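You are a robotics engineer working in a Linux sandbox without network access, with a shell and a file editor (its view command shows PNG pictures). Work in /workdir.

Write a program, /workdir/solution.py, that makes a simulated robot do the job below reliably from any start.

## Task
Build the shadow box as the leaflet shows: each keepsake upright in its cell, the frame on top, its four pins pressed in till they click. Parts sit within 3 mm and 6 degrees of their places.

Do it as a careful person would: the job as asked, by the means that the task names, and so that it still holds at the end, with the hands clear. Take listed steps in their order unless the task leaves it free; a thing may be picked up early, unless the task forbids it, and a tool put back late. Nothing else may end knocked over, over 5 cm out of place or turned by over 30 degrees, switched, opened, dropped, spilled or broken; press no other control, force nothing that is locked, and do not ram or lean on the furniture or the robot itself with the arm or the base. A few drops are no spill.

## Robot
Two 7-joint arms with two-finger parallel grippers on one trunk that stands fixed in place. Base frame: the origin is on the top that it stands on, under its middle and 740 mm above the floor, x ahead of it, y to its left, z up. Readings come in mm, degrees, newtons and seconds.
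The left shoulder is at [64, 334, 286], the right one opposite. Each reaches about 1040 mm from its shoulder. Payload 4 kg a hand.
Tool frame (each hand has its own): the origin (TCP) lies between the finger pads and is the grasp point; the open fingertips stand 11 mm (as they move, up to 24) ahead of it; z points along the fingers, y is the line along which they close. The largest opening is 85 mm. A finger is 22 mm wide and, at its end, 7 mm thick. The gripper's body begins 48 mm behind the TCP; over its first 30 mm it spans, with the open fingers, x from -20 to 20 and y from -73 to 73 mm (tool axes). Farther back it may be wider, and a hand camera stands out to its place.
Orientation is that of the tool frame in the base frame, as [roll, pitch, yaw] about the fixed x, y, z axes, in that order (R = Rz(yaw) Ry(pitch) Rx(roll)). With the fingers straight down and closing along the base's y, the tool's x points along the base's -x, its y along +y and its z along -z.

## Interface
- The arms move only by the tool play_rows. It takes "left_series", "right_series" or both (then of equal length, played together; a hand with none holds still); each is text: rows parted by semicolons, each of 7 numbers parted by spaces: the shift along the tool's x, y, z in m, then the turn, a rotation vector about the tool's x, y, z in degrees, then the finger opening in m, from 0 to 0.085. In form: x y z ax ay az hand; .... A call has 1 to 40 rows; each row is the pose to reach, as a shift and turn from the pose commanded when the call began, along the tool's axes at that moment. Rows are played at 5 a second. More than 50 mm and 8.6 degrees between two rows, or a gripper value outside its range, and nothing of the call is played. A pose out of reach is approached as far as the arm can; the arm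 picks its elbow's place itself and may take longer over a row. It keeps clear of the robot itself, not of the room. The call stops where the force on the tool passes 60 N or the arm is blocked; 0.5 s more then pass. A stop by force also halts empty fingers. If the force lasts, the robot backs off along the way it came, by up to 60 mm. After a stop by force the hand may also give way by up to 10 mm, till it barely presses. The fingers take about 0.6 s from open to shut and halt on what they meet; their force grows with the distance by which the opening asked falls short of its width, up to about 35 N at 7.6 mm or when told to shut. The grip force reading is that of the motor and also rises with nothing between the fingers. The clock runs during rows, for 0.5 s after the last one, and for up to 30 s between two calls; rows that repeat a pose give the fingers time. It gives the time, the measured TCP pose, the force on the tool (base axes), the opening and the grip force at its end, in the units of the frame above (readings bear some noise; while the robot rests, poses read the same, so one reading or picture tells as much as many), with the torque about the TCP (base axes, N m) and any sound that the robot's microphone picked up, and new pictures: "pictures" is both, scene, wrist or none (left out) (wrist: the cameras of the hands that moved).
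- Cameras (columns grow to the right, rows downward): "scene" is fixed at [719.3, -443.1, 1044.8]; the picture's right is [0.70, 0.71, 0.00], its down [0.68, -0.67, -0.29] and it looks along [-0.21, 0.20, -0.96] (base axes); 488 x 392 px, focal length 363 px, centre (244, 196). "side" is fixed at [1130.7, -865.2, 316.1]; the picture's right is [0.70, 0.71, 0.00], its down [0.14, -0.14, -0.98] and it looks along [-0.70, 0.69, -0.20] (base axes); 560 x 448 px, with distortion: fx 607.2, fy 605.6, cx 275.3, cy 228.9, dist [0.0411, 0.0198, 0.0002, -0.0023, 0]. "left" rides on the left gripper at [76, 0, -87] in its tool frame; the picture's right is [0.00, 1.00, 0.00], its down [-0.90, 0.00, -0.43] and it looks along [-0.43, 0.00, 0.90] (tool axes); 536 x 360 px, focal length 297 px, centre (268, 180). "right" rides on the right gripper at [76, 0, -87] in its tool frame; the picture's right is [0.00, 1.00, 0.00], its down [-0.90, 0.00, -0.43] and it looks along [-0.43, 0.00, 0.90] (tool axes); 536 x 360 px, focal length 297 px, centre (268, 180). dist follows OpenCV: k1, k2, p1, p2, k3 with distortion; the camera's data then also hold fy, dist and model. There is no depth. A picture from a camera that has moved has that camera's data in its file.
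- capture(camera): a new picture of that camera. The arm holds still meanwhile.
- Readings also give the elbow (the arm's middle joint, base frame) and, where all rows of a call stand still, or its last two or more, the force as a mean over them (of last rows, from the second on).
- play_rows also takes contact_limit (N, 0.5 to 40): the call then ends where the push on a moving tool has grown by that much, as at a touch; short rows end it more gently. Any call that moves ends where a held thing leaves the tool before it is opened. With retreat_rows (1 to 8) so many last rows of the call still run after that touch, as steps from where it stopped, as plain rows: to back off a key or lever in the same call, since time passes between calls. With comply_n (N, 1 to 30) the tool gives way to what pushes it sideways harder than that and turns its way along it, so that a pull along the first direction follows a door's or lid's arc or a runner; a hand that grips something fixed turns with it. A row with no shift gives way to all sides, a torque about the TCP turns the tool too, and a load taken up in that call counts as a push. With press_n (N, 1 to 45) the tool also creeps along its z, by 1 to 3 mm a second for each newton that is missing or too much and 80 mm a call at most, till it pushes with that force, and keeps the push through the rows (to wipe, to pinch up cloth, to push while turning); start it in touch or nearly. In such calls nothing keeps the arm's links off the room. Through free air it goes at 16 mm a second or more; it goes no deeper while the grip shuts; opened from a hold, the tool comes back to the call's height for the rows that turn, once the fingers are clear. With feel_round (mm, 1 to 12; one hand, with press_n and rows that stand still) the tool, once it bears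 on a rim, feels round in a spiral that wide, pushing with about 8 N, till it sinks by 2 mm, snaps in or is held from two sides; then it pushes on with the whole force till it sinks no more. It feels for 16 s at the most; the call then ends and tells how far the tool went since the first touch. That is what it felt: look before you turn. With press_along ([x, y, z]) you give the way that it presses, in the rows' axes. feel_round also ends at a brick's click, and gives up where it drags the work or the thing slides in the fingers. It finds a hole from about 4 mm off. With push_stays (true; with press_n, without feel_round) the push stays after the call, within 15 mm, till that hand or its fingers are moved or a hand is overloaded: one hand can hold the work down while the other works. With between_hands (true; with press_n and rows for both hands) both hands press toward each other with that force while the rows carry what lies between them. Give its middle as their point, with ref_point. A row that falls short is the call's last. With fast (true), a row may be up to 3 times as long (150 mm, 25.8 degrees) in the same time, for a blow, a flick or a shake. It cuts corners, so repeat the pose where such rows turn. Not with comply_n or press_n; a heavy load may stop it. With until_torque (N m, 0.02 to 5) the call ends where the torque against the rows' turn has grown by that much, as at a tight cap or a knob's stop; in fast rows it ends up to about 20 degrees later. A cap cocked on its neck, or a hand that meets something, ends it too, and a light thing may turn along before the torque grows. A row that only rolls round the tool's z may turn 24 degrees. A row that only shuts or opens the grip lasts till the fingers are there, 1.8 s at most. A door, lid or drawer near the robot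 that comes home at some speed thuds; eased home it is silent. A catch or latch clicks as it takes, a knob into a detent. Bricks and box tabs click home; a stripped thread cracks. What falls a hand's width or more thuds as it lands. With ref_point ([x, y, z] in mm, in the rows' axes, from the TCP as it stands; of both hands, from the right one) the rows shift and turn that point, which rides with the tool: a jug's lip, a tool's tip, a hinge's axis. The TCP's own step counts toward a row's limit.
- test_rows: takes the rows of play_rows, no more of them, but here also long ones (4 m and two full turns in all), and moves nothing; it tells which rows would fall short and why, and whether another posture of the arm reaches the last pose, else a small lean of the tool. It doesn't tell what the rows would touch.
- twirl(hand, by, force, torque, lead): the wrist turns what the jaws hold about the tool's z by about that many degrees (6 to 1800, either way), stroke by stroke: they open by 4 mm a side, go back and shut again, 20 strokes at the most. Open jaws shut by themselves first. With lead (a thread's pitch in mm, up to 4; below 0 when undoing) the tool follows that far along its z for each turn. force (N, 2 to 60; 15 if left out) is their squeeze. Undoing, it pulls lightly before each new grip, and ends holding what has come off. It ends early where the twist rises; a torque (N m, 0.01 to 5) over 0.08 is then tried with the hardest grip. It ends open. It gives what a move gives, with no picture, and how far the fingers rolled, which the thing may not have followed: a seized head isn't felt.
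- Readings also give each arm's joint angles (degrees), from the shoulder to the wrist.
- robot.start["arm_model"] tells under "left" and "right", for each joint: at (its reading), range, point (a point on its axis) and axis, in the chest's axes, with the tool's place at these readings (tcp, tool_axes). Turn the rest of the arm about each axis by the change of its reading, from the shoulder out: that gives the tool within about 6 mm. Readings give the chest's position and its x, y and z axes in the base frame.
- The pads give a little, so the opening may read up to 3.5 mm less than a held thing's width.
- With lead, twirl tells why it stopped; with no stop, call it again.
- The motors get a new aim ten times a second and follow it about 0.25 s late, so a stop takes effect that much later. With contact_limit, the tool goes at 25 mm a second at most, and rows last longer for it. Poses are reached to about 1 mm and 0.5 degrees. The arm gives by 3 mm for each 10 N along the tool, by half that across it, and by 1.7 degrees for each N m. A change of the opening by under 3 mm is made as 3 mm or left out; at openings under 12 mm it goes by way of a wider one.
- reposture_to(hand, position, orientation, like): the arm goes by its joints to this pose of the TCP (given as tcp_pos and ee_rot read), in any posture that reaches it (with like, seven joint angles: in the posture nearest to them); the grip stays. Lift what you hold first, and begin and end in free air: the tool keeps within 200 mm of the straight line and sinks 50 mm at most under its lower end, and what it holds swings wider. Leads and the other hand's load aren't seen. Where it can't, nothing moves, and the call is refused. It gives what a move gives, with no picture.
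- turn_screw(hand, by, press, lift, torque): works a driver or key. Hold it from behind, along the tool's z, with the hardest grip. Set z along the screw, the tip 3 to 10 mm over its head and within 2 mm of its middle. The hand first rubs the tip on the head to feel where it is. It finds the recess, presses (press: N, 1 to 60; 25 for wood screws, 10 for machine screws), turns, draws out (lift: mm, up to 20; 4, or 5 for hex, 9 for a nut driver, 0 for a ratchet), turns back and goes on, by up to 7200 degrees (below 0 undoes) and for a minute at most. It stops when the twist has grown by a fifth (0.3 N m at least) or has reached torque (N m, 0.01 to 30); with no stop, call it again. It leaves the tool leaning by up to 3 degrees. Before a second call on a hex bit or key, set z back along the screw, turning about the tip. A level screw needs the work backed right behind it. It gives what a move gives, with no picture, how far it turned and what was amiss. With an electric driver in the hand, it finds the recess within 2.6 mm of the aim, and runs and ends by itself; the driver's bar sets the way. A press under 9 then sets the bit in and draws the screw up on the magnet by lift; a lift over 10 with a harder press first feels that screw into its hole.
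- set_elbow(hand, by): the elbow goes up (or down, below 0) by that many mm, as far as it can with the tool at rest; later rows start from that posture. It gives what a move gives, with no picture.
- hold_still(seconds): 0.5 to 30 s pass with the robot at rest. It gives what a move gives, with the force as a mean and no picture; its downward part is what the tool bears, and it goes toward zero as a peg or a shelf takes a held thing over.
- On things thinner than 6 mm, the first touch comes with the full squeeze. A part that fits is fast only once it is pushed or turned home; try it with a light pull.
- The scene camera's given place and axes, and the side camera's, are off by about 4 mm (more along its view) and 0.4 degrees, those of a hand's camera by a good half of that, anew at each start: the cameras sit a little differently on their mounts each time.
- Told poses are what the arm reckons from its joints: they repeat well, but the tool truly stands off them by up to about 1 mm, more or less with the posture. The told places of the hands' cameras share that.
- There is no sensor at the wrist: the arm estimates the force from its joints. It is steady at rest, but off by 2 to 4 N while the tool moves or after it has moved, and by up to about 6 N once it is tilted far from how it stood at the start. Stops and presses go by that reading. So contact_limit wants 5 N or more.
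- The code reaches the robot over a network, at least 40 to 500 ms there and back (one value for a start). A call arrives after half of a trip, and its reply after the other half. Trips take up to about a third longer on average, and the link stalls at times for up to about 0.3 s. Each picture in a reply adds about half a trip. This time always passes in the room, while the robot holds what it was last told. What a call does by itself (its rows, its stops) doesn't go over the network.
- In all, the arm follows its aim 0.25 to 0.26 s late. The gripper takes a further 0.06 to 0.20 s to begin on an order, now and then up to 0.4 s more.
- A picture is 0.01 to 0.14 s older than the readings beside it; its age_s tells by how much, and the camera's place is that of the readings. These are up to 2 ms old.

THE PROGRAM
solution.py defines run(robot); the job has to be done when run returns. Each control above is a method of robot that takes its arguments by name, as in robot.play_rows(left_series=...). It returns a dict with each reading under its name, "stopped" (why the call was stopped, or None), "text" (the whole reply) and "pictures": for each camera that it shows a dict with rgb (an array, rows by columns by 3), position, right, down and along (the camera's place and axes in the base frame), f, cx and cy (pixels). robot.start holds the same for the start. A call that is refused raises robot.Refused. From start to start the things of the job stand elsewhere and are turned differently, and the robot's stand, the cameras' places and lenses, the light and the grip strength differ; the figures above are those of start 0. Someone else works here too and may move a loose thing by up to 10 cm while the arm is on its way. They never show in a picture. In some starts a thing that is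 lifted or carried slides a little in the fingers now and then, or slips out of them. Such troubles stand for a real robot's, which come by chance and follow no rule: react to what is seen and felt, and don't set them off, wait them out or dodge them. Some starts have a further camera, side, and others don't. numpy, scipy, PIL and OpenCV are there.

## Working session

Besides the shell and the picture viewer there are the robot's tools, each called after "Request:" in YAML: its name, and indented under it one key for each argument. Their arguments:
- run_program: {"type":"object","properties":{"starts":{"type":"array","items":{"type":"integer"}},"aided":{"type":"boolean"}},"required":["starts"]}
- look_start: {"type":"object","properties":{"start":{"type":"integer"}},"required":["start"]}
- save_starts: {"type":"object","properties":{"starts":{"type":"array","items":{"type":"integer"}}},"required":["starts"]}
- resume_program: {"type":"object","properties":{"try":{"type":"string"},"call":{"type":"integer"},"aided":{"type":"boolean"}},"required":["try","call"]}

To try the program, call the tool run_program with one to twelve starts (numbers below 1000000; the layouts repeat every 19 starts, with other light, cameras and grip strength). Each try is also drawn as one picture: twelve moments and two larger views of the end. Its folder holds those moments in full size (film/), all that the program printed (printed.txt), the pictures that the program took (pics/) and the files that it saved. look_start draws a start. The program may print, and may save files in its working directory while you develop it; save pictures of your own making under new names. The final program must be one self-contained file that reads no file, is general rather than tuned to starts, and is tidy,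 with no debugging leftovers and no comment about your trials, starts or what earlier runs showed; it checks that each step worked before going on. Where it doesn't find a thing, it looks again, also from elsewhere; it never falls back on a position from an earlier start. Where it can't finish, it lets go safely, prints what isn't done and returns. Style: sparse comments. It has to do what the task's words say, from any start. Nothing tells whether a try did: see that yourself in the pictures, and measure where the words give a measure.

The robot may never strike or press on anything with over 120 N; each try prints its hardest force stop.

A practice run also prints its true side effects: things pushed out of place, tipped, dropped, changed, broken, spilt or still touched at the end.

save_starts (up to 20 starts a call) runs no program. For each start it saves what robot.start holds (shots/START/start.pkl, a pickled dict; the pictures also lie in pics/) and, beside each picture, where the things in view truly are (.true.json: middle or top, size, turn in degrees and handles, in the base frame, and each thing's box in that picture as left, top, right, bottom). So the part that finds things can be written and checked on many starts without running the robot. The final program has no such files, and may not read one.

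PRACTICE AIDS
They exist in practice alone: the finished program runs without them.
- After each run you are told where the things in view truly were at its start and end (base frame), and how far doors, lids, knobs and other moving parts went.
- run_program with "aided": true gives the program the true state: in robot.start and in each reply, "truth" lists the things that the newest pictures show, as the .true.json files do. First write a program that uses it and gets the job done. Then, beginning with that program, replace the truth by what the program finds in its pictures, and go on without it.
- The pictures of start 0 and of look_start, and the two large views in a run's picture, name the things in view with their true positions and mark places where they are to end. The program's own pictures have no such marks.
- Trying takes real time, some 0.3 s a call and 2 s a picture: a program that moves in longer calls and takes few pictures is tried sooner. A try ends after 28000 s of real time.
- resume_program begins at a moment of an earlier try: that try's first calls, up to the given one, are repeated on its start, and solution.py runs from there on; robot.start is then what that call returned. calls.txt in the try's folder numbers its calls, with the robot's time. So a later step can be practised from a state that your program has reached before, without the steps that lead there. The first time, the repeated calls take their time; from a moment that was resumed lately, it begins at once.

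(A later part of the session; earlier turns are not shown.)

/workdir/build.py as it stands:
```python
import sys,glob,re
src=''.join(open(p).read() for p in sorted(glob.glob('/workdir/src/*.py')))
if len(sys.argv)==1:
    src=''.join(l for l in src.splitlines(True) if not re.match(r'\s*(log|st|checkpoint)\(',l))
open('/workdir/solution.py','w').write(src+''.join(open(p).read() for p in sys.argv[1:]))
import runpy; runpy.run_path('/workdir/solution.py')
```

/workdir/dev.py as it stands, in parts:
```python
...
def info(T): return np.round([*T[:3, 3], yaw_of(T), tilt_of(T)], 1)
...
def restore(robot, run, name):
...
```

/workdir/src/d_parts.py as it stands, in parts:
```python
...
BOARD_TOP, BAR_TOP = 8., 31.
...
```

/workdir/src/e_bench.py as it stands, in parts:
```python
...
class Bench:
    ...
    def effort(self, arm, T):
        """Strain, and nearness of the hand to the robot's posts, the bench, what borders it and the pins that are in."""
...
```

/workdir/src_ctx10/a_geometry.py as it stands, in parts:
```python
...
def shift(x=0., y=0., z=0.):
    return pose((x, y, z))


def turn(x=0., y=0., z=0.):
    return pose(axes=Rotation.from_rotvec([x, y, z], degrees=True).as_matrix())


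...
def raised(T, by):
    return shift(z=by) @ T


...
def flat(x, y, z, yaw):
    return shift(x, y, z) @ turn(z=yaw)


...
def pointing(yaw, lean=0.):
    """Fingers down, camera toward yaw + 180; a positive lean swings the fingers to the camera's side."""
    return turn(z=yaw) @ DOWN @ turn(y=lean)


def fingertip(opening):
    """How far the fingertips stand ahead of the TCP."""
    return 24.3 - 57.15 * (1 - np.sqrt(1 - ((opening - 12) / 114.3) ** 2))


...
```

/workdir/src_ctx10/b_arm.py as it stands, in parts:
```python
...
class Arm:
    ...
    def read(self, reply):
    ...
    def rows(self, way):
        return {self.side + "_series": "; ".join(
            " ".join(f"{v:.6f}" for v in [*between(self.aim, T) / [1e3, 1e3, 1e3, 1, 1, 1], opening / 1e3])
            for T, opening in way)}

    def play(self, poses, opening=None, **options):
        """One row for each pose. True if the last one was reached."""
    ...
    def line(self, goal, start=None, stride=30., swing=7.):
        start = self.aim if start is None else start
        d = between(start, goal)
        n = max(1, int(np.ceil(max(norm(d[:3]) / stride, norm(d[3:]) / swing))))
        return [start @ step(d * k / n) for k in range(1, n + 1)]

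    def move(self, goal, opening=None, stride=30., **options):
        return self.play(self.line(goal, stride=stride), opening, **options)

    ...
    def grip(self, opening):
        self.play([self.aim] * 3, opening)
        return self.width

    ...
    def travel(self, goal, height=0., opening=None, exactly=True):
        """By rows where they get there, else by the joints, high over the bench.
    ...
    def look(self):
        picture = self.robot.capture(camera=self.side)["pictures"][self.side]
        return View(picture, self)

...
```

View /workdir/v/a.png

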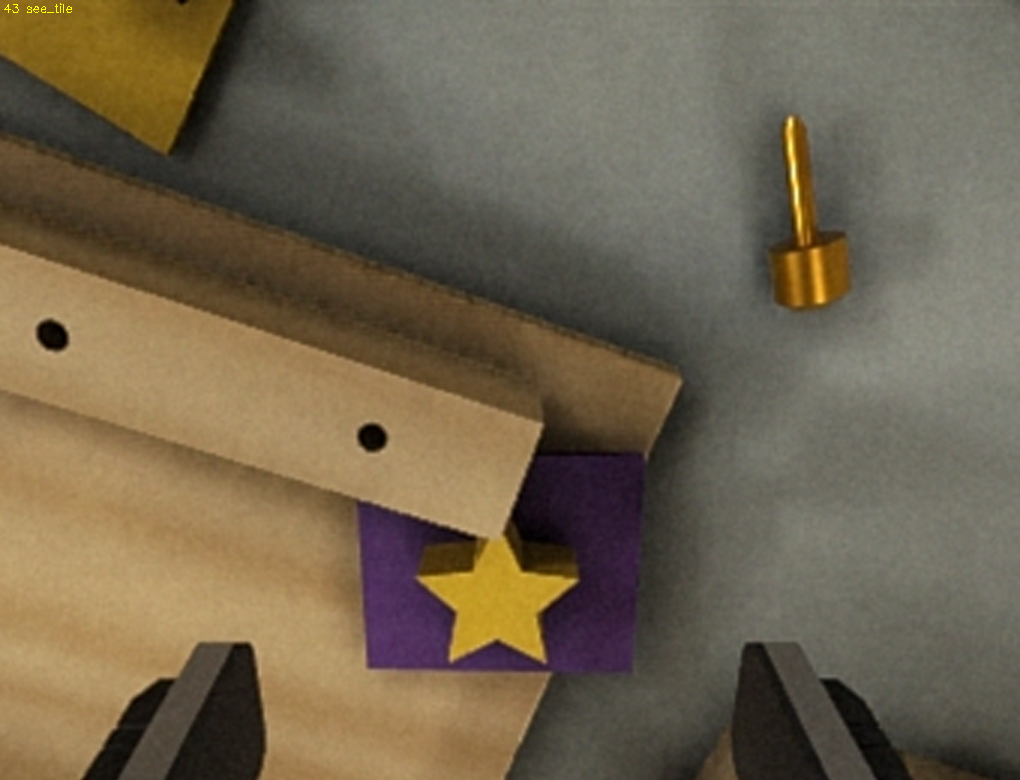

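```bash
cd /workdir && cat dev.py | head -40; cat > exp.py <<'E'
def run(robot):
    job = restore(robot, '065_start73', 13)
    a = job.right; a.read(robot.start); a.aim = a.at; a.opening = 26.3
    print('board', info(job.board))
    for k in range(5):
        a.move(shift(0, -6, 0) @ a.aim, stride=1.5, contact_limit=15)
        print(a.at[:3, 3], a.force, a.moment, a.width, a.reply['stopped'])
    a.look()
    a.move(raised(a.aim, 10), stride=2)
    print(a.at[:3, 3], a.force, a.moment, a.width, a.reply['stopped'])
    a.look()
E
python3 build.py dev.py exp.py
```

```text
# ---- dev
import pickle, sys, traceback
np.set_printoptions(precision=2, suppress=True, linewidth=200, legacy='1.25')
def info(T): return np.round([*T[:3, 3], yaw_of(T), tilt_of(T)], 1)
def log(*a): open('log.txt', 'a').write(' '.join(f'{x:.2f}' if isinstance(x, (float, np.floating)) else str(x) for x in a) + '\n')
_look = Arm.look
NV = [0]
def _kept(self):
    view = _look(self)
    f = sys._getframe(1)
    name = f.f_code.co_name
    if name in ('look_at', 'hover', 'scan'): name = f.f_back.f_code.co_name + '/' + name
    name = f'{NV[0]} {name}'
    log(f'    #{name}', self.side[0], 'call', getattr(self.robot, 'n', 0)); NV[0] += 1
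    pickle.dump(dict(name=name, rgb=view.rgb.astype(np.uint8), told=view.told, f=view.f, side=self.side,
        mount=self.mount, corr=self.correction, width=self.width, gain=self.gain), open('views.pkl', 'ab'))
    return view
Arm.look = _kept
_read = Arm.read
def _traced(self, reply):
    _read(self, reply)
    extra = [l for l in reply['text'].split('\n') if l.split(':')[0].replace('left_', '').replace('right_', '') not in
             ('time', 'tcp_pos', 'ee_rot', 'force', 'moment', 'grip_width', 'grip_force', 'joint angles', 'elbow', 'chest position', 'chest axes', 'stops so far', 'mean force') and 'joints allow' not in l]
    open('trace.txt', 'a').write(f"{getattr(self.robot, 'n', 0)} {reply['time']} {self.side} at {self.at[:3,3]} rot {reply[self.side+'_ee_rot']} q {self.q} F {self.force} w {self.width} {extra}\n")
Arm.read = _traced
def st(a, n=''):
    r = a.reply
    log('  ', n, 'at', a.at[:3, 3], 'err', between(a.aim, a.at).round(1), 'F', a.force, 'w', a.width, (r['stopped'] or '')[:70], [l[:90] for l in r['text'].split('\n') if 'reach' in l or 'sound' in l or 'hear' in l] or '')
class Counting:
    """dev: counts calls so that checkpoints can be resumed"""
    def __init__(self, robot, n=0): self.r, self.n = robot, n
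    def __getattr__(self, k):
        v = getattr(self.r, k)
        if k in ('start', 'Refused'): return v
        def f(**kw):
            self.n += 1
            return v(**kw)
        return f
```

Request:
resume_program:
  try: "065_start73"
  call: 233

```text
start 73: the program ran to its end; ended at 460 s after 8 calls; force stops 0; side effects: sb star is still touched; picture: runs/071_start73/film.png
truly, at the start (base frame, mm): keepsake case middle [563.0, -182.0, 18.0], turned -2.0 degrees; lighthouse tile middle [298.0, -205.0, 19.0], turned -3.0 degrees; star tile middle [402.0, -76.0, 19.0], turned 19.0 degrees; boat tile middle [192.0, -304.0, 18.0], turned -64.0 degrees; compass tile middle [266.0, -115.0, 17.0], turned -31.0 degrees; heart tile middle [383.0, -282.0, 18.0], turned 2.0 degrees; bottle tile middle [310.0, 5.0, 10.0], turned -103.0 degrees; house tile middle [310.0, -307.0, 18.0], turned 93.0 degrees; photo tile middle [407.0, -205.0, 17.0], turned -176.0 degrees; spool tile middle [213.0, -205.0, 20.0], turned 0.0 degrees; long divider middle [792.0, -318.0, 17.0], turned 0.0 degrees; short divider middle [792.0, -252.0, 17.0], turned 0.0 degrees; long divider middle [792.0, -285.0, 17.0], turned 0.0 degrees; short divider middle [792.0, -219.0, 17.0], turned 0.0 degrees; glazed frame middle [793.0, -108.0, 20.0], turned 0.0 degrees; corner pin middle [168.0, -72.0, 9.0], turned 176.0 degrees
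truly, at the end (base frame, mm): keepsake case middle [565.0, -188.0, 18.0], turned -2.0 degrees; lighthouse tile middle [509.0, -136.0, 17.0], turned -2.0 degrees; star tile middle [401.0, -107.0, 29.0], turned 16.0 degrees; boat tile middle [176.0, -320.0, 18.0], turned -67.0 degrees; compass tile middle [262.0, -137.0, 21.0], turned -34.0 degrees; heart tile middle [368.0, -310.0, 27.0], turned -2.0 degrees; bottle tile middle [310.0, 5.0, 10.0], turned -103.0 degrees; house tile middle [294.0, -331.0, 24.0], turned 90.0 degrees; photo tile middle [397.0, -235.0, 27.0], turned -180.0 degrees; spool tile middle [204.0, -222.0, 22.0], turned -4.0 degrees; long divider middle [564.0, -214.0, 19.0], turned -2.0 degrees; short divider middle [594.0, -190.0, 19.0], turned 88.0 degrees; long divider middle [566.0, -163.0, 19.0], turned -2.0 degrees; short divider middle [535.0, -187.0, 19.0], turned 88.0 degrees; glazed frame middle [793.0, -109.0, 20.0], turned 0.0 degrees; corner pin middle [168.0, -74.0, 9.0], turned -143.0 degrees
board [ 297.9 -174.4    8.    -0.3    0. ]
[400.8 -80.8  42.4] [0.5 2.9 0.8] [-0.13  0.16 -0.05] 28.8 None
[400.7 -87.1  42.5] [0.7 2.9 0.4] [-0.18  0.1   0.02] 28.8 None
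[400.4 -93.2  42.4] [0.9 2.4 0. ] [-0.01  0.09 -0.11] 28.8 None
[400.9 -99.2  42.3] [-1.1  3.1 -0.9] [-0.06 -0.1   0.  ] 28.8 None
[ 400.3 -105.6   42.3] [-0.1  2.8 -0.8] [-0.17  0.02  0.09] 28.8 None
[ 400.3 -105.9   53.2] [-0.3 -0.5 -4.5] [ 0.11 -0.28  0.  ] 28.4 None
```

```bash
cd /workdir && cat > exp.py <<'E'
def run(robot):
    job = restore(robot, '065_start73', 13)
    a = job.right; a.read(robot.start); a.aim = a.at; a.opening = 26.3
    l = job.left; l.read(robot.start)
    spot = job.board @ shift(-45, 122.5, BAR_TOP - BOARD_TOP) @ pointing(90) @ shift(z=-fingertip(0))
    l.travel(raised(spot, 10), 200, 0)
    l.move(raised(spot, -3), stride=2, contact_limit=8)
    print('left', l.at[:3, 3], l.force, l.reply['stopped'])
    l.play([l.aim] * 8, press_n=30, push_stays=True)
    print('left', l.at[:3, 3], l.force, l.reply['stopped'])
    for k in range(5):
        a.move(shift(0, -6, 0) @ a.aim, stride=1.5, contact_limit=25)
        l.read(a.reply)
        print(a.at[:3, 3], a.force, a.moment, a.width, a.reply['stopped'], 'left', l.at[:3, 3], l.force)
    a.look()
    a.move(raised(a.aim, 10), stride=2)
    print(a.at[:3, 3], a.force, a.moment, a.width, a.reply['stopped'])
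    a.look()
E
python3 build.py dev.py exp.py
```

```text
(no output)
```

Request:
resume_program:
  try: "065_start73"
  call: 233

```text
start 73: the program crashed; ended at 470 s after 11 calls; force stops 0; side effects: tile board is still touched; picture: runs/072_start73/film.png
truly, at the start (base frame, mm): keepsake case middle [563.0, -182.0, 18.0], turned -2.0 degrees; lighthouse tile middle [298.0, -205.0, 19.0], turned -3.0 degrees; star tile middle [402.0, -76.0, 19.0], turned 19.0 degrees; boat tile middle [192.0, -304.0, 18.0], turned -64.0 degrees; compass tile middle [266.0, -115.0, 17.0], turned -31.0 degrees; heart tile middle [383.0, -282.0, 18.0], turned 2.0 degrees; bottle tile middle [310.0, 5.0, 10.0], turned -103.0 degrees; house tile middle [310.0, -307.0, 18.0], turned 93.0 degrees; photo tile middle [407.0, -205.0, 17.0], turned -176.0 degrees; spool tile middle [213.0, -205.0, 20.0], turned 0.0 degrees; long divider middle [792.0, -318.0, 17.0], turned 0.0 degrees; short divider middle [792.0, -252.0, 17.0], turned 0.0 degrees; long divider middle [792.0, -285.0, 17.0], turned 0.0 degrees; short divider middle [792.0, -219.0, 17.0], turned 0.0 degrees; glazed frame middle [793.0, -108.0, 20.0], turned 0.0 degrees; corner pin middle [168.0, -72.0, 9.0], turned 176.0 degrees
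truly, at the end (base frame, mm): keepsake case middle [565.0, -188.0, 18.0], turned -2.0 degrees; lighthouse tile middle [509.0, -136.0, 17.0], turned -2.0 degrees; star tile middle [400.0, -97.0, 20.0], turned 14.0 degrees; boat tile middle [171.0, -306.0, 17.0], turned -68.0 degrees; compass tile middle [260.0, -124.0, 16.0], turned -35.0 degrees; heart tile middle [363.0, -300.0, 17.0], turned -3.0 degrees; bottle tile middle [310.0, 5.0, 10.0], turned -103.0 degrees; house tile middle [288.0, -319.0, 18.0], turned 88.0 degrees; photo tile middle [394.0, -225.0, 17.0], turned 179.0 degrees; spool tile middle [200.0, -209.0, 20.0], turned -5.0 degrees; long divider middle [564.0, -214.0, 19.0], turned -2.0 degrees; short divider middle [594.0, -190.0, 19.0], turned 88.0 degrees; long divider middle [566.0, -163.0, 19.0], turned -2.0 degrees; short divider middle [535.0, -187.0, 19.0], turned 88.0 degrees; glazed frame middle [793.0, -109.0, 20.0], turned 0.0 degrees; corner pin middle [168.0, -74.0, 9.0], turned -144.0 degrees
left [252.3 -50.3  54.7] [-1.1  4.5  7.7] None
left [252.3 -50.3  54.6] [-3.6 10.2 29.7] None
[400.9 -78.2  43.1] [-0.8  5.9  0.7] [0.1  0.06 0.03] 28.4 None left [253.1 -52.   54.5] [-2.5  7.8 29.8]
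[400.8 -84.   43. ] [0.2 5.6 0. ] [0.3  0.06 0.02] 28.4 None left [253.6 -54.2  54.3] [-1.1  4.6 28.5]
[400.4 -89.8  43.2] [-0.9  8.   0. ] [ 0.06  0.15 -0.03] 28.4 None left [253.7 -55.8  54.4] [-2.   2.4 29.2]
[400.5 -95.3  43.4] [-1.3  8.5 -0.7] [0.23 0.09 0.07] 28.4 None left [254.  -56.6  54.5] [-1.6  0.5 28.7]
[ 401.2 -100.5   43.5] [-0.7  8.6 -0.2] [0.2  0.05 0.06] 28.4 None left [254.  -57.5  54.4] [-1.1 -1.  28. ]
Traceback (most recent call last):
  File "solution.py", line 1957, in run
    a.move(raised(a.aim, 10), stride=2)
    ~~~~~~^^^^^^^^^^^^^^^^^^^^^^^^^^^^^
  File "solution.py", line 254, in move
    return self.play(self.line(goal, stride=stride), opening, **options)
           ~~~~~~~~~^^^^^^^^^^^^^^^^^^^^^^^^^^^^^^^^^^^^^^^^^^^^^^^^^^^^
  File "solution.py", line 226, in play
    raise Setback("it slipped out of the fingers")
<run_path>.Setback: it slipped out of the fingers
```

```bash
cd /workdir && cat > exp.py <<'E'
def run(robot):
    job = restore(robot, '065_start73', 13)
    a = job.right; a.read(robot.start); a.aim = a.at; a.opening = 26.3
    l = job.left; l.read(robot.start)
    spots = [job.board @ shift(-15, 122.5, BAR_TOP - BOARD_TOP - 10) @ pointing(y, 0) @ shift(z=-fingertip(24)) for y in (0,)]
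    print([job.effort(l, s) for s in spots])
    spot = spots[0]
    l.travel(raised(spot, 20), 200, 34)
    l.move(spot, stride=3, contact_limit=8)
    l.grip(10)
    print('left', l.at[:3, 3], l.force, l.width, l.reply['stopped'])
    try:
        for k in range(10):
            a.move(shift(4, -1, 0) @ a.aim, stride=1, contact_limit=30)
            l.read(a.reply)
            print(a.at[:3, 3], a.force, a.width, a.reply['stopped'], 'left', l.at[:3, 3], l.force, re.findall('heard: [a-z]+', a.reply['text']))
            if norm(a.force) > 35: break
    except Setback as e: print(e)
    a.look()
E
python3 build.py dev.py exp.py
```

```text
(no output)
```

Request:
resume_program:
  try: "065_start73"
  call: 233

```text
start 73: the program crashed; ended at 457 s after 3 calls; force stops 0; side effects: sb star is still touched; picture: runs/073_start73/film.png
truly, at the start (base frame, mm): keepsake case middle [563.0, -182.0, 18.0], turned -2.0 degrees; lighthouse tile middle [298.0, -205.0, 19.0], turned -3.0 degrees; star tile middle [402.0, -76.0, 19.0], turned 19.0 degrees; boat tile middle [192.0, -304.0, 18.0], turned -64.0 degrees; compass tile middle [266.0, -115.0, 17.0], turned -31.0 degrees; heart tile middle [383.0, -282.0, 18.0], turned 2.0 degrees; bottle tile middle [310.0, 5.0, 10.0], turned -103.0 degrees; house tile middle [310.0, -307.0, 18.0], turned 93.0 degrees; photo tile middle [407.0, -205.0, 17.0], turned -176.0 degrees; spool tile middle [213.0, -205.0, 20.0], turned 0.0 degrees; long divider middle [792.0, -318.0, 17.0], turned 0.0 degrees; short divider middle [792.0, -252.0, 17.0], turned 0.0 degrees; long divider middle [792.0, -285.0, 17.0], turned 0.0 degrees; short divider middle [792.0, -219.0, 17.0], turned 0.0 degrees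; glazed frame middle [793.0, -108.0, 20.0], turned 0.0 degrees; corner pin middle [168.0, -72.0, 9.0], turned 176.0 degrees
truly, at the end (base frame, mm): keepsake case middle [565.0, -188.0, 18.0], turned -2.0 degrees; lighthouse tile middle [509.0, -136.0, 17.0], turned -2.0 degrees; star tile middle [402.0, -77.0, 18.0], turned 19.0 degrees; boat tile middle [191.0, -305.0, 18.0], turned -63.0 degrees; compass tile middle [265.0, -115.0, 17.0], turned -30.0 degrees; heart tile middle [382.0, -282.0, 18.0], turned 2.0 degrees; bottle tile middle [310.0, 5.0, 10.0], turned -103.0 degrees; house tile middle [309.0, -307.0, 18.0], turned 93.0 degrees; photo tile middle [406.0, -205.0, 17.0], turned -176.0 degrees; spool tile middle [212.0, -205.0, 20.0], turned 0.0 degrees; long divider middle [564.0, -214.0, 19.0], turned -2.0 degrees; short divider middle [594.0, -190.0, 19.0], turned 88.0 degrees; long divider middle [566.0, -163.0, 19.0], turned -2.0 degrees; short divider middle [535.0, -187.0, 19.0], turned 88.0 degrees; glazed frame middle [793.0, -109.0, 20.0], turned 0.0 degrees; corner pin middle [168.0, -74.0, 9.0], turned -144.0 degrees
[0.0]
Traceback (most recent call last):
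  File "solution.py", line 1949, in run
    l.travel(raised(spot, 20), 200, 34)
    ~~~~~~~~^^^^^^^^^^^^^^^^^^^^^^^^^^^
  File "solution.py", line 324, in travel
    self.reposture(next((T for T in vias if self.chain.strain(T) < np.inf), READY[self.side]))
    ~~~~~~~~~~~~~~^^^^^^^^^^^^^^^^^^^^^^^^^^^^^^^^^^^^^^^^^^^^^^^^^^^^^^^^^^^^^^^^^^^^^^^^^^^^
  File "solution.py", line 345, in reposture
    self.read(self.robot.reposture_to(hand=self.side, position=goal[:3, 3].tolist(),
              ~~~~~~~~~~~~~~~~~~~~~~~^^^^^^^^^^^^^^^^^^^^^^^^^^^^^^^^^^^^^^^^^^^^^^^
  File "solution.py", line 1918, in f
    return v(**kw)
Refused: it found no way there; nothing moved
```

```bash
cd /workdir && cut -c1-420 runs/073_start73/trace.txt | tail -3; cut -c1-220 runs/071_start73/trace.txt | head -1
```

```text
225 449.8 left at [330.6 229.3 379.2] rot [-179.9, 0.1, -0.1] q [ 24.6  -3.5   4.   96.6   0.3  87.  -20.4] F [0.5 0.4 1.2] w 85.2 []
226 453.7 left at [304.9  83.  285. ] rot [179.8, -0.1, -94.2] q [ 35.7   7.6 -10.4 102.7   1.2  69.8  47.7] F [ 1.2  0.8 -0.1] w 34.0 []
227 456.7 left at [284.6 -38.4 207.4] rot [180.0, -0.1, -172.2] q [ 40.8  24.7 -25.   97.1  11.5  60.8 102.8] F [ 0.   1.3 -0.4] w 34.0 ['left hand out of reach, approached as far as the arm can: row 11 (row 11: the arm would meet the other arm; short by 16.0 mm and 8.0 degrees)']
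225 449.8 right at [400.9 -75.5  42.7] rot [178.4, 1.8, 109.0] q [ 36.6  37.6  -2.3 110.9   7.   30.9  64.6] F [1.4 0.3 1.8] w 28.8 []
```

```bash
cd /workdir && sed -i 's/shift(-15, 122.5, BAR_TOP - BOARD_TOP - 10) @ pointing(y, 0)/shift(-45, 122.5, BAR_TOP - BOARD_TOP - 9) @ pointing(y, -15)/; s/l.travel(raised(spot, 20), 200, 34)/l.travel(shift(0, 120, 80) @ spot, 0, 34); l.travel(raised(spot, 20), 90, 34)/' exp.py; python3 build.py dev.py exp.py
```

```text
(no output)
```

Request:
resume_program:
  try: "065_start73"
  call: 233

```text
start 73: the program ran to its end; ended at 481 s after 18 calls; force stops 0; side effects: tile board is still touched; picture: runs/074_start73/film.png
truly, at the start (base frame, mm): keepsake case middle [563.0, -182.0, 18.0], turned -2.0 degrees; lighthouse tile middle [298.0, -205.0, 19.0], turned -3.0 degrees; star tile middle [402.0, -76.0, 19.0], turned 19.0 degrees; boat tile middle [192.0, -304.0, 18.0], turned -64.0 degrees; compass tile middle [266.0, -115.0, 17.0], turned -31.0 degrees; heart tile middle [383.0, -282.0, 18.0], turned 2.0 degrees; bottle tile middle [310.0, 5.0, 10.0], turned -103.0 degrees; house tile middle [310.0, -307.0, 18.0], turned 93.0 degrees; photo tile middle [407.0, -205.0, 17.0], turned -176.0 degrees; spool tile middle [213.0, -205.0, 20.0], turned 0.0 degrees; long divider middle [792.0, -318.0, 17.0], turned 0.0 degrees; short divider middle [792.0, -252.0, 17.0], turned 0.0 degrees; long divider middle [792.0, -285.0, 17.0], turned 0.0 degrees; short divider middle [792.0, -219.0, 17.0], turned 0.0 degrees; glazed frame middle [793.0, -108.0, 20.0], turned 0.0 degrees; corner pin middle [168.0, -72.0, 9.0], turned 176.0 degrees
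truly, at the end (base frame, mm): keepsake case middle [565.0, -188.0, 18.0], turned -2.0 degrees; lighthouse tile middle [509.0, -136.0, 17.0], turned -2.0 degrees; star tile middle [422.0, -72.0, 19.0], turned 31.0 degrees; boat tile middle [207.0, -304.0, 18.0], turned -63.0 degrees; compass tile middle [281.0, -115.0, 17.0], turned -30.0 degrees; heart tile middle [403.0, -278.0, 18.0], turned 4.0 degrees; bottle tile middle [310.0, 5.0, 10.0], turned -103.0 degrees; house tile middle [329.0, -305.0, 18.0], turned 95.0 degrees; photo tile middle [426.0, -199.0, 17.0], turned -174.0 degrees; spool tile middle [227.0, -205.0, 20.0], turned 1.0 degrees; long divider middle [564.0, -214.0, 19.0], turned -2.0 degrees; short divider middle [594.0, -190.0, 19.0], turned 88.0 degrees; long divider middle [566.0, -163.0, 19.0], turned -2.0 degrees; short divider middle [535.0, -187.0, 19.0], turned 88.0 degrees; glazed frame middle [793.0, -109.0, 20.0], turned 0.0 degrees; corner pin middle [169.0, -74.0, 6.0], turned -97.0 degrees
[0.0]
left [246.8 -51.1  44.8] [0.1 0.7 0.8] 22.0 None
[402.  -75.6  42.4] [-3.8  0.1  2.4] 28.8 None left [247.9 -50.8  44.9] [2.  2.2 3.3] []
[404.3 -76.6  42.3] [-6.8  1.3  1.1] 28.4 None left [250.  -51.2  44.8] [6.4 0.2 0.8] []
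[406.7 -76.6  42.2] [-9.8  1.3  1.9] 28.4 None left [251.9 -51.2  44.7] [9.3 0.1 0.7] []
[408.5 -77.3  42.2] [-12.1   2.5   1.4] 28.0 None left [252.8 -51.6  44.7] [11.2 -0.6  0.9] []
[415.1 -79.2  42. ] [-10.4   2.6   1.1] 28.4 None left [258.3 -52.   44.7] [8.1 0.7 1.8] []
[417.6 -79.8  42.1] [-13.    3.5   1.9] 28.0 None left [259.9 -52.4  44.7] [11.4 -0.1  1.5] []
[422.9 -80.4  41.9] [-9.7  2.4  1.3] 28.4 None left [264.4 -53.3  44.6] [8.2 0.1 1.5] []
[425.5 -81.2  42. ] [-12.4   3.1   2.2] 28.0 None left [266.4 -53.2  44.8] [11.  -0.7  1.7] []
it slipped out of the fingers
```

```bash
cd /workdir && cat > exp.py <<'E'
def run(robot):
    job = restore(robot, '065_start73', 13)
    a = job.right; a.read(robot.start); a.aim = a.at; a.opening = 26.3
    l = job.left; l.read(robot.start)
    spot = job.board @ shift(-45, 122.5, BAR_TOP - BOARD_TOP - 9) @ pointing(0, -15) @ shift(z=-fingertip(24))
    l.travel(shift(0, 120, 80) @ spot, 0, 34); l.travel(raised(spot, 20), 90, 34)
    l.move(spot, stride=3, contact_limit=8)
    l.grip(10)
    for o in (30.5, 25, 30.5, 23.5, 30.5, 22):
        a.grip(o); print(o, a.width, a.reply['right_grip_force'], re.findall('heard: [a-z]+', a.reply['text']))
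    for k in range(12):
        A, B = shift(4, 0, 0) @ a.aim, shift(-2, 0, 0) @ l.aim
        r = robot.play_rows(**a.rows([(T, a.opening) for T in a.line(A, stride=1.01)]), **l.rows([(T, l.opening) for T in l.line(B, stride=.505)]))
        a.read(r); l.read(r); a.aim, l.aim = A, B
        print(a.at[:3, 3], a.force, a.width, (r['stopped'] or '')[:70], 'left', l.at[:3, 3], l.force, re.findall('heard: [a-z]+', r['text']))
        if norm(a.force) > 45 or r['stopped']: break
    a.look()
E
python3 build.py dev.py exp.py
```

```text
(no output)
```

Request:
resume_program:
  try: "065_start73"
  call: 233

```text
start 73: the program ran to its end; ended at 490 s after 23 calls; force stops 0; side effects: tile board is still touched; sb star is still touched; picture: runs/075_start73/film.png
truly, at the start (base frame, mm): keepsake case middle [563.0, -182.0, 18.0], turned -2.0 degrees; lighthouse tile middle [298.0, -205.0, 19.0], turned -3.0 degrees; star tile middle [402.0, -76.0, 19.0], turned 19.0 degrees; boat tile middle [192.0, -304.0, 18.0], turned -64.0 degrees; compass tile middle [266.0, -115.0, 17.0], turned -31.0 degrees; heart tile middle [383.0, -282.0, 18.0], turned 2.0 degrees; bottle tile middle [310.0, 5.0, 10.0], turned -103.0 degrees; house tile middle [310.0, -307.0, 18.0], turned 93.0 degrees; photo tile middle [407.0, -205.0, 17.0], turned -176.0 degrees; spool tile middle [213.0, -205.0, 20.0], turned 0.0 degrees; long divider middle [792.0, -318.0, 17.0], turned 0.0 degrees; short divider middle [792.0, -252.0, 17.0], turned 0.0 degrees; long divider middle [792.0, -285.0, 17.0], turned 0.0 degrees; short divider middle [792.0, -219.0, 17.0], turned 0.0 degrees; glazed frame middle [793.0, -108.0, 20.0], turned 0.0 degrees; corner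 pin middle [168.0, -72.0, 9.0], turned 176.0 degrees
truly, at the end (base frame, mm): keepsake case middle [565.0, -188.0, 18.0], turned -2.0 degrees; lighthouse tile middle [509.0, -136.0, 17.0], turned -2.0 degrees; star tile middle [418.0, -68.0, 19.0], turned 35.0 degrees; boat tile middle [203.0, -303.0, 18.0], turned -62.0 degrees; compass tile middle [274.0, -113.0, 17.0], turned -29.0 degrees; heart tile middle [395.0, -276.0, 18.0], turned 3.0 degrees; bottle tile middle [310.0, 5.0, 10.0], turned -103.0 degrees; house tile middle [323.0, -303.0, 18.0], turned 95.0 degrees; photo tile middle [418.0, -198.0, 17.0], turned -175.0 degrees; spool tile middle [222.0, -203.0, 20.0], turned 1.0 degrees; long divider middle [564.0, -214.0, 19.0], turned -2.0 degrees; short divider middle [594.0, -190.0, 19.0], turned 88.0 degrees; long divider middle [566.0, -163.0, 19.0], turned -2.0 degrees; short divider middle [535.0, -187.0, 19.0], turned 88.0 degrees; glazed frame middle [793.0, -109.0, 20.0], turned 0.0 degrees; corner pin middle [167.0, -74.0, 9.0], turned -145.0 degrees
30.5 30.8 0.1 []
25 28.8 9.0 []
30.5 30.8 0.0 []
23.5 28.8 15.8 []
30.5 30.4 0.1 []
22 28.8 19.3 []
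[401.5 -75.3  42.5] [-4.5 -1.1  0.5] 28.8  left [247.  -50.4  45.1] [4.5 2.1 0.9] []
[402.5 -75.   41.9] [-9.  -1.8  0.6] 28.8  left [247.5 -50.3  44.9] [8.1 1.8 0.8] []
[403.9 -74.6  42. ] [-14.1  -1.1   1.5] 28.8  left [248.1 -50.1  45.2] [12.7  1.6  0.7] []
[405.4 -74.   42. ] [-18.2  -1.1   1.9] 28.4  left [248.7 -50.5  44.9] [16.7  1.6  0.9] []
[406.4 -73.5  41.7] [-22.9  -0.3   1.3] 28.4  left [248.9 -50.2  44.9] [21.8 -0.7  0.7] []
[408.  -73.4  41.5] [-26.9  -0.1   2.3] 28.4  left [249.2 -50.2  44.9] [26.1 -0.9  1.1] []
[409.6 -73.   41.5] [-30.8   1.7   3.1] 28.4  left [249.6 -49.9  45.1] [29.1 -1.3  1.3] []
[412.6 -72.8  41.9] [-31.5   1.5   4.6] 28.0  left [247.9 -50.4  45.2] [30.  -1.1  1.4] []
[414.7 -72.9  41.7] [-35.    0.8   5.7] 27.2  left [248.1 -50.5  45.1] [32.2 -1.1  1.4] []
[418.6 -72.1  42. ] [-1.5 -1.   0.7] 26.8 stopped in row 4 (right hand): the held thing left the tool; the comma left [246.1 -49.2  45.4] [2.6 2.5 2.2] []
```

```bash
cd /workdir && cat > exp.py <<'E'
def run(robot):
    job = restore(robot, '065_start73', 13)
    a = job.right; a.read(robot.start); a.aim = a.at; a.opening = 26.3
    l = job.left; l.read(robot.start)
    spot = job.board @ shift(-45, 122.5, BAR_TOP - BOARD_TOP - 9) @ pointing(0, -15) @ shift(z=-fingertip(24))
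    l.travel(shift(0, 120, 80) @ spot, 0, 34); l.travel(raised(spot, 20), 90, 34)
    l.move(spot, stride=3, contact_limit=8)
    l.grip(10)
    a.grip(30.5); a.grip(20)
    def both(way):
        r = robot.play_rows(**a.rows([(T, a.opening) for T in way]), **l.rows([(l.aim, l.opening) for T in way]))
        a.read(r); l.read(r); a.aim = way[-1]
        print((a.at - l.at)[:3, 3], a.force, a.moment, a.width, (r['stopped'] or '')[:70], re.findall('heard: [a-z]+', r['text']))
        return not r['stopped']
    both(a.line(shift(20, -4, 0) @ a.aim, stride=2))
    for k in range(8):
        A = shift(*(np.array([1, -.3, 0]) * np.clip((20 + a.force[0]) * 1.2, -3, 6))) @ a.aim
        P = shift(*(a.at[:3, 3] + (-12, 16, -30)))
        way = [P @ turn(z=t) @ inv(P) @ A for t in (5, 10, 15, 10, 5, 0, -5, -10, -15, -10, -5, 0) * 2]
        if not both(way) or abs(a.force[0]) < 4: break
    a.look()
E
python3 build.py dev.py exp.py
```

```text
(no output)
```

Request:
resume_program:
  try: "065_start73"
  call: 233

```text
start 73: the program ran to its end; ended at 475 s after 11 calls; force stops 0; side effects: tile board is still touched; picture: runs/076_start73/film.png
truly, at the start (base frame, mm): keepsake case middle [563.0, -182.0, 18.0], turned -2.0 degrees; lighthouse tile middle [298.0, -205.0, 19.0], turned -3.0 degrees; star tile middle [402.0, -76.0, 19.0], turned 19.0 degrees; boat tile middle [192.0, -304.0, 18.0], turned -64.0 degrees; compass tile middle [266.0, -115.0, 17.0], turned -31.0 degrees; heart tile middle [383.0, -282.0, 18.0], turned 2.0 degrees; bottle tile middle [310.0, 5.0, 10.0], turned -103.0 degrees; house tile middle [310.0, -307.0, 18.0], turned 93.0 degrees; photo tile middle [407.0, -205.0, 17.0], turned -176.0 degrees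; spool tile middle [213.0, -205.0, 20.0], turned 0.0 degrees; long divider middle [792.0, -318.0, 17.0], turned 0.0 degrees; short divider middle [792.0, -252.0, 17.0], turned 0.0 degrees; long divider middle [792.0, -285.0, 17.0], turned 0.0 degrees; short divider middle [792.0, -219.0, 17.0], turned 0.0 degrees; glazed frame middle [793.0, -108.0, 20.0], turned 0.0 degrees; corner pin middle [168.0, -72.0, 9.0], turned 176.0 degrees
truly, at the end (base frame, mm): keepsake case middle [565.0, -188.0, 18.0], turned -2.0 degrees; lighthouse tile middle [509.0, -136.0, 17.0], turned -2.0 degrees; star tile middle [413.0, -67.0, 19.0], turned 26.0 degrees; boat tile middle [208.0, -303.0, 18.0], turned -61.0 degrees; compass tile middle [275.0, -111.0, 17.0], turned -29.0 degrees; heart tile middle [400.0, -273.0, 18.0], turned 5.0 degrees; bottle tile middle [310.0, 6.0, 10.0], turned -102.0 degrees; house tile middle [327.0, -302.0, 18.0], turned 96.0 degrees; photo tile middle [420.0, -196.0, 17.0], turned -174.0 degrees; spool tile middle [225.0, -203.0, 20.0], turned 2.0 degrees; long divider middle [564.0, -214.0, 19.0], turned -2.0 degrees; short divider middle [594.0, -190.0, 19.0], turned 88.0 degrees; long divider middle [566.0, -163.0, 19.0], turned -2.0 degrees; short divider middle [535.0, -187.0, 19.0], turned 88.0 degrees; glazed frame middle [793.0, -109.0, 20.0], turned 0.0 degrees; corner pin middle [164.0, -73.0, 6.0], turned -98.0 degrees
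[155.4 -24.7  -2.5] [-16.4   2.2  -0.8] [ 0.2 -0.1  0.1] 28.8  []
[164.8 -29.8  -2.5] [-0.7 -1.8  0. ] [ 0.26 -0.23  0.  ] 19.2 stopped in row 14 (right hand): the held thing left the tool; the comm []
```

View /workdir/runs/076_start73/film.png

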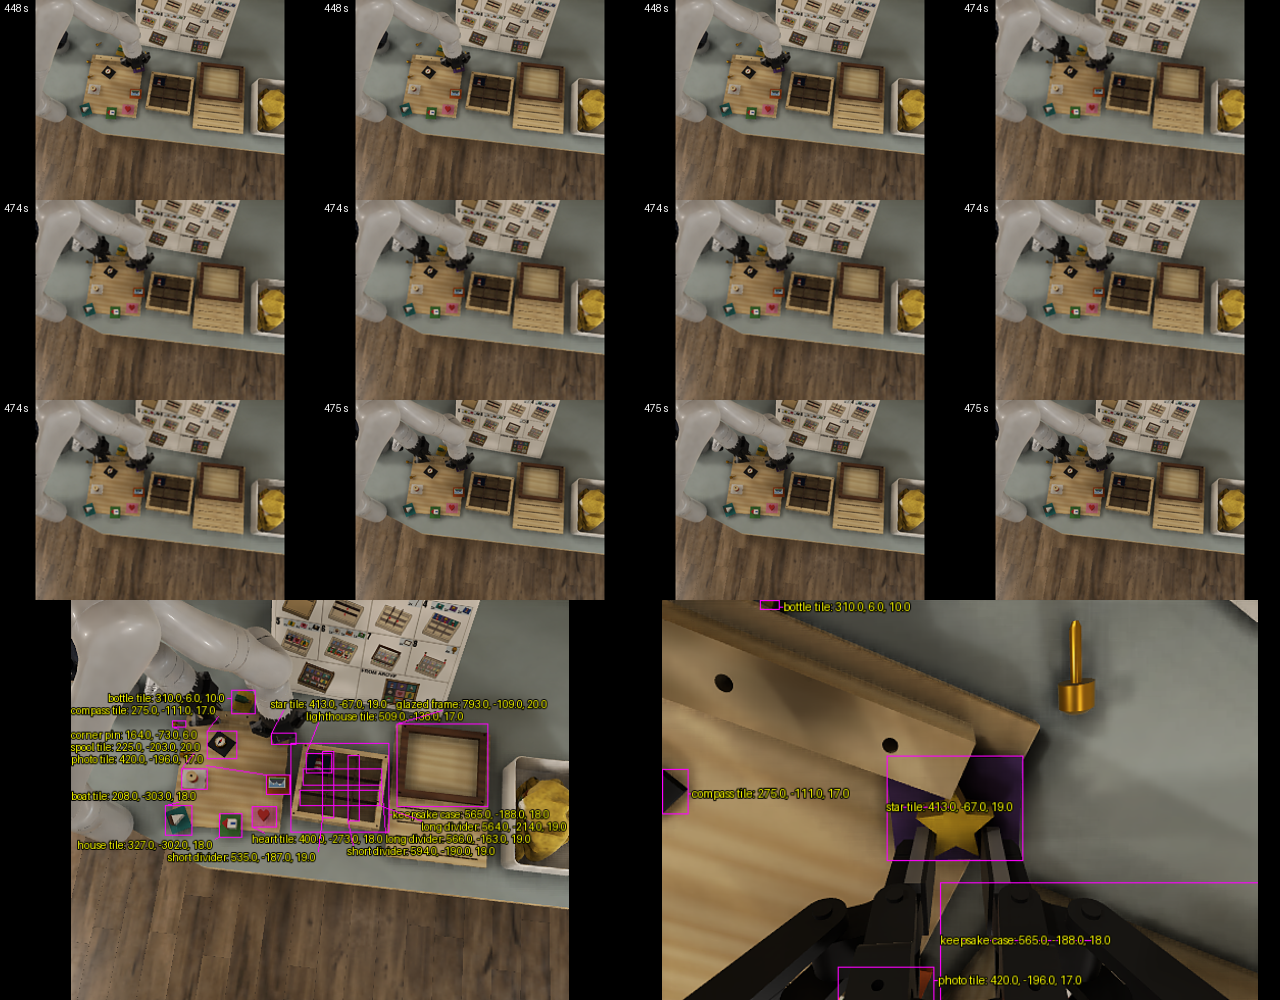

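```bash
cd /workdir && cat > exp.py <<'E'
def run(robot):
    job = restore(robot, '065_start73', 13)
    a = job.right; a.read(robot.start); a.aim = a.at; a.opening = 26.3
    a.grip(36); a.move(raised(a.aim, 25))
    l = job.left; l.read(robot.start)
    spot = job.board @ shift(-50, 122.5, BAR_TOP - BOARD_TOP - 9) @ pointing(0, -25) @ shift(z=-fingertip(24))
    l.travel(shift(0, 120, 80) @ spot, 0, 34); l.travel(raised(spot, 20), 90, 34)
    l.move(spot, stride=3, contact_limit=8)
    l.grip(10)
    start = job.board @ shift(56, 122.5 - 12 - 13, 0.8) @ pointing(90) @ shift(z=-fingertip(0))
    a.travel(raised(start, 25), 0, 0)
    a.move(start, stride=3, contact_limit=8)
    def both(way):
        r = robot.play_rows(**a.rows([(T, a.opening) for T in way]), **l.rows([(l.aim, l.opening) for T in way]))
        a.read(r); l.read(r); a.aim = way[-1]
        print(a.at[:3, 3], l.at[:3, 3], a.force, a.width, (r['stopped'] or '')[:70], re.findall('heard: [a-z]+|would meet.*', r['text']))
        return not r['stopped']
    for k in range(14):
        if not both(a.line(shift(6, 0, 0) @ a.aim, stride=1.5)) or abs(a.force[0]) > 48: break
    a.move(shift(-8, 0, 0) @ a.aim); a.move(shift(0, 0, 50) @ a.aim, 70)
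    a.look()
E
python3 build.py dev.py exp.py
```

```text
(no output)
```

Request:
resume_program:
  try: "065_start73"
  call: 233

```text
start 73: the program ran to its end; ended at 505 s after 30 calls; force stops 0; side effects: tile board is still touched; sb star does not stay where it was left; picture: runs/077_start73/film.png
truly, at the start (base frame, mm): keepsake case middle [563.0, -182.0, 18.0], turned -2.0 degrees; lighthouse tile middle [298.0, -205.0, 19.0], turned -3.0 degrees; star tile middle [402.0, -76.0, 19.0], turned 19.0 degrees; boat tile middle [192.0, -304.0, 18.0], turned -64.0 degrees; compass tile middle [266.0, -115.0, 17.0], turned -31.0 degrees; heart tile middle [383.0, -282.0, 18.0], turned 2.0 degrees; bottle tile middle [310.0, 5.0, 10.0], turned -103.0 degrees; house tile middle [310.0, -307.0, 18.0], turned 93.0 degrees; photo tile middle [407.0, -205.0, 17.0], turned -176.0 degrees; spool tile middle [213.0, -205.0, 20.0], turned 0.0 degrees; long divider middle [792.0, -318.0, 17.0], turned 0.0 degrees; short divider middle [792.0, -252.0, 17.0], turned 0.0 degrees; long divider middle [792.0, -285.0, 17.0], turned 0.0 degrees; short divider middle [792.0, -219.0, 17.0], turned 0.0 degrees; glazed frame middle [793.0, -108.0, 20.0], turned 0.0 degrees; corner pin middle [168.0, -72.0, 9.0], turned 176.0 degrees
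truly, at the end (base frame, mm): keepsake case middle [565.0, -188.0, 18.0], turned -2.0 degrees; lighthouse tile middle [509.0, -136.0, 17.0], turned -2.0 degrees; star tile middle [416.0, -70.0, 20.0], turned 44.0 degrees; boat tile middle [200.0, -303.0, 18.0], turned -61.0 degrees; compass tile middle [277.0, -114.0, 17.0], turned -30.0 degrees; heart tile middle [394.0, -280.0, 18.0], turned 1.0 degrees; bottle tile middle [310.0, 5.0, 10.0], turned -103.0 degrees; house tile middle [316.0, -306.0, 18.0], turned 93.0 degrees; photo tile middle [418.0, -204.0, 17.0], turned -177.0 degrees; spool tile middle [221.0, -203.0, 20.0], turned 0.0 degrees; long divider middle [564.0, -214.0, 19.0], turned -2.0 degrees; short divider middle [594.0, -190.0, 19.0], turned 88.0 degrees; long divider middle [566.0, -163.0, 19.0], turned -2.0 degrees; short divider middle [535.0, -187.0, 19.0], turned 88.0 degrees; glazed frame middle [793.0, -109.0, 20.0], turned 0.0 degrees; corner pin middle [150.0, -80.0, 7.0], turned -104.0 degrees
[360.8 -77.2  32.7] [237.6 -51.1  43.3] [-1.7  0.1  0.6] 0.0  []
[366.4 -76.9  33.7] [238.  -50.8  43.3] [-2.  -1.3  1.4] 0.0  []
[370.6 -76.9  35.3] [238.  -50.8  43.3] [-5.6  0.   5.5] 0.0  []
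[376.1 -76.6  35.6] [237.9 -50.8  43.3] [-7.2 -0.2  8. ] 0.0  []
[378.5 -76.4  35.6] [240.  -50.7  43.6] [-12.4  -1.1   9.9] 0.0  []
[381.5 -76.6  35.3] [242.4 -50.7  43.4] [-16.8  -0.2  10.4] 0.0  []
[384.7 -76.3  35.3] [244.3 -50.6  43.4] [-20.7  -1.1  12.5] 0.0  []
[388.2 -76.   35.5] [246.6 -50.4  43.5] [-24.2  -0.3  11. ] 0.0  []
[392.  -75.8  35.4] [249.4 -50.1  43.3] [-27.5   0.5  11.5] 0.0  []
[395.2 -75.2  36.3] [250.9 -49.9  43.5] [-30.6  -0.7  15.1] 0.0  []
[397.1 -75.3  36.3] [251.3 -50.1  43.5] [-31.7   1.2  14.7] 0.0  []
[399.  -75.3  36.3] [251.5 -50.2  43.5] [-31.    1.2  14.2] 0.0  []
[401.  -75.5  36.2] [251.8 -50.3  43.5] [-30.9   1.5  15.7] 0.0  []
[403.6 -75.8  35.5] [252.4 -50.1  43.5] [-30.9   1.4  11.4] 0.0  []
```

```bash
cd /workdir && cat > exp.py <<'E'
def run(robot):
    job = restore(robot, '065_start73', 13)
    a = job.right; a.read(robot.start); a.aim = a.at; a.opening = 26.3
    a.grip(36); a.move(raised(a.aim, 25))
    l = job.left; l.read(robot.start)
    spot = job.board @ shift(-50, 122.5, BAR_TOP - BOARD_TOP - 9) @ pointing(0, -25) @ shift(z=-fingertip(24))
    l.travel(shift(0, 120, 80) @ spot, 0, 34); l.travel(raised(spot, 20), 90, 34)
    l.move(spot, stride=3, contact_limit=8)
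    l.grip(10)
    start = flat(402.5, -78, 8.3, 19) @ shift(0, -6) @ pointing(90) @ shift(z=-fingertip(54))
    a.travel(raised(start, 25), 0, 62)
    a.move(start, stride=3, contact_limit=8)
    for o in (57, 53, 57, 50, 57, 45):
        a.grip(o); print(o, a.width, a.at[:3, 3], a.reply['right_grip_force'], re.findall('heard: [a-z]+', a.reply['text']))
    def both(way):
        r = robot.play_rows(**a.rows([(T, a.opening) for T in way]), **l.rows([(l.aim, l.opening) for T in way]))
        a.read(r); l.read(r); a.aim = way[-1]
        print((a.at - l.at)[:3, 3], a.force, a.moment, a.width, (r['stopped'] or '')[:70], re.findall('heard: [a-z]+', r['text']))
        return not r['stopped']
    both(a.line(shift(20, -4, 0) @ a.aim, stride=2))
    for k in range(8):
        A = shift(*(np.array([1, -.3, 0]) * np.clip((20 + a.force[0]) * 1.2, -3, 6))) @ a.aim
        P = shift(*(a.at[:3, 3] + (-14, 24, -30)))
        way = [P @ turn(z=t) @ inv(P) @ A for t in (5, 10, 15, 10, 5, 0, -5, -10, -15, -10, -5, 0)]
        if not both(way) or abs(a.force[0]) < 4: break
    a.look()
E
python3 build.py dev.py exp.py
```

```text
(no output)
```

Request:
resume_program:
  try: "065_start73"
  call: 233

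```text
start 73: the program ran to its end; ended at 499 s after 23 calls; force stops 0; side effects: tile board is still touched; sb star is still touched; picture: runs/078_start73/film.png
truly, at the start (base frame, mm): keepsake case middle [563.0, -182.0, 18.0], turned -2.0 degrees; lighthouse tile middle [298.0, -205.0, 19.0], turned -3.0 degrees; star tile middle [402.0, -76.0, 19.0], turned 19.0 degrees; boat tile middle [192.0, -304.0, 18.0], turned -64.0 degrees; compass tile middle [266.0, -115.0, 17.0], turned -31.0 degrees; heart tile middle [383.0, -282.0, 18.0], turned 2.0 degrees; bottle tile middle [310.0, 5.0, 10.0], turned -103.0 degrees; house tile middle [310.0, -307.0, 18.0], turned 93.0 degrees; photo tile middle [407.0, -205.0, 17.0], turned -176.0 degrees; spool tile middle [213.0, -205.0, 20.0], turned 0.0 degrees; long divider middle [792.0, -318.0, 17.0], turned 0.0 degrees; short divider middle [792.0, -252.0, 17.0], turned 0.0 degrees; long divider middle [792.0, -285.0, 17.0], turned 0.0 degrees; short divider middle [792.0, -219.0, 17.0], turned 0.0 degrees; glazed frame middle [793.0, -108.0, 20.0], turned 0.0 degrees; corner pin middle [168.0, -72.0, 9.0], turned 176.0 degrees
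truly, at the end (base frame, mm): keepsake case middle [565.0, -188.0, 18.0], turned -2.0 degrees; lighthouse tile middle [509.0, -136.0, 17.0], turned -2.0 degrees; star tile middle [419.0, -64.0, 20.0], turned 24.0 degrees; boat tile middle [214.0, -302.0, 17.0], turned -62.0 degrees; compass tile middle [282.0, -109.0, 16.0], turned -28.0 degrees; heart tile middle [404.0, -270.0, 17.0], turned 5.0 degrees; bottle tile middle [310.0, 7.0, 10.0], turned -100.0 degrees; house tile middle [332.0, -299.0, 18.0], turned 96.0 degrees; photo tile middle [426.0, -191.0, 17.0], turned -173.0 degrees; spool tile middle [232.0, -202.0, 20.0], turned 2.0 degrees; long divider middle [564.0, -214.0, 19.0], turned -2.0 degrees; short divider middle [594.0, -190.0, 19.0], turned 88.0 degrees; long divider middle [566.0, -163.0, 19.0], turned -2.0 degrees; short divider middle [535.0, -187.0, 19.0], turned 88.0 degrees; glazed frame middle [793.0, -109.0, 20.0], turned 0.0 degrees; corner pin middle [163.0, -72.0, 6.0], turned -90.0 degrees
57 57.2 [403.8 -84.   28.2] 0.1 []
53 54.4 [405.1 -83.9  28.5] 4.6 []
57 57.2 [404.  -83.8  28.6] 0.0 []
50 54.0 [404.7 -83.5  28.7] 12.8 []
57 57.6 [403.9 -83.3  28.9] 0.0 []
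45 54.0 [404.6 -83.7  28.7] 32.1 []
[167.4 -33.7 -15. ] [-17.9   4.2   4.4] [-0.09 -0.38 -0.02] 54.4  []
[173.3 -36.4 -15.6] [-13.8   0.6   3.2] [ 0.22  0.09 -0.44] 54.4  []
[180.7 -39.4 -16. ] [-13.1  -2.    2.4] [ 0.41 -0.17 -0.59] 54.4  []
[178.9 -52.2 -14.7] [-0.3 -0.8  1.1] [0.11 0.21 0.11] 43.6 stopped in row 10 (right hand): the held thing left the tool; the comm []
```

```bash
cd /workdir && python3 - <<'E'
s=open('exp.py').read()
s=s.replace("for o in (57, 53, 57, 50, 57, 45):","for o in (57, 53, 57, 40):").replace("a.grip(o); print(o, a.width, a.at[:3, 3], a.reply['right_grip_force'], re.findall('heard: [a-z]+', a.reply['text']))","a.grip(o)")
i=s.index("    both(a.line(shift(20, -4")
s=s[:i]+'''    def about(t, T):
        P = shift(*(l.at[:3, 3] + (153, -8, 0)))
        return P @ turn(z=t) @ inv(P) @ T
    both([about(t, a.aim) for t in (-5, -10, -15)])
    both(a.line(shift(26, 0, 0) @ a.aim, stride=2))
    for k in range(8):
        A = shift(np.clip((24 + a.force[0]) * 1.1, -3, 7)) @ a.aim
        way = [about(t, A) for t in (7, 14, 20, 14, 7, 0, -7, -14, -20, -14, -7, 0)]
        if not both(way) or abs(a.force[0]) < 4: break
    a.look()
'''
open('exp.py','w').write(s)
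E
python3 build.py dev.py exp.py
```

```text
(no output)
```

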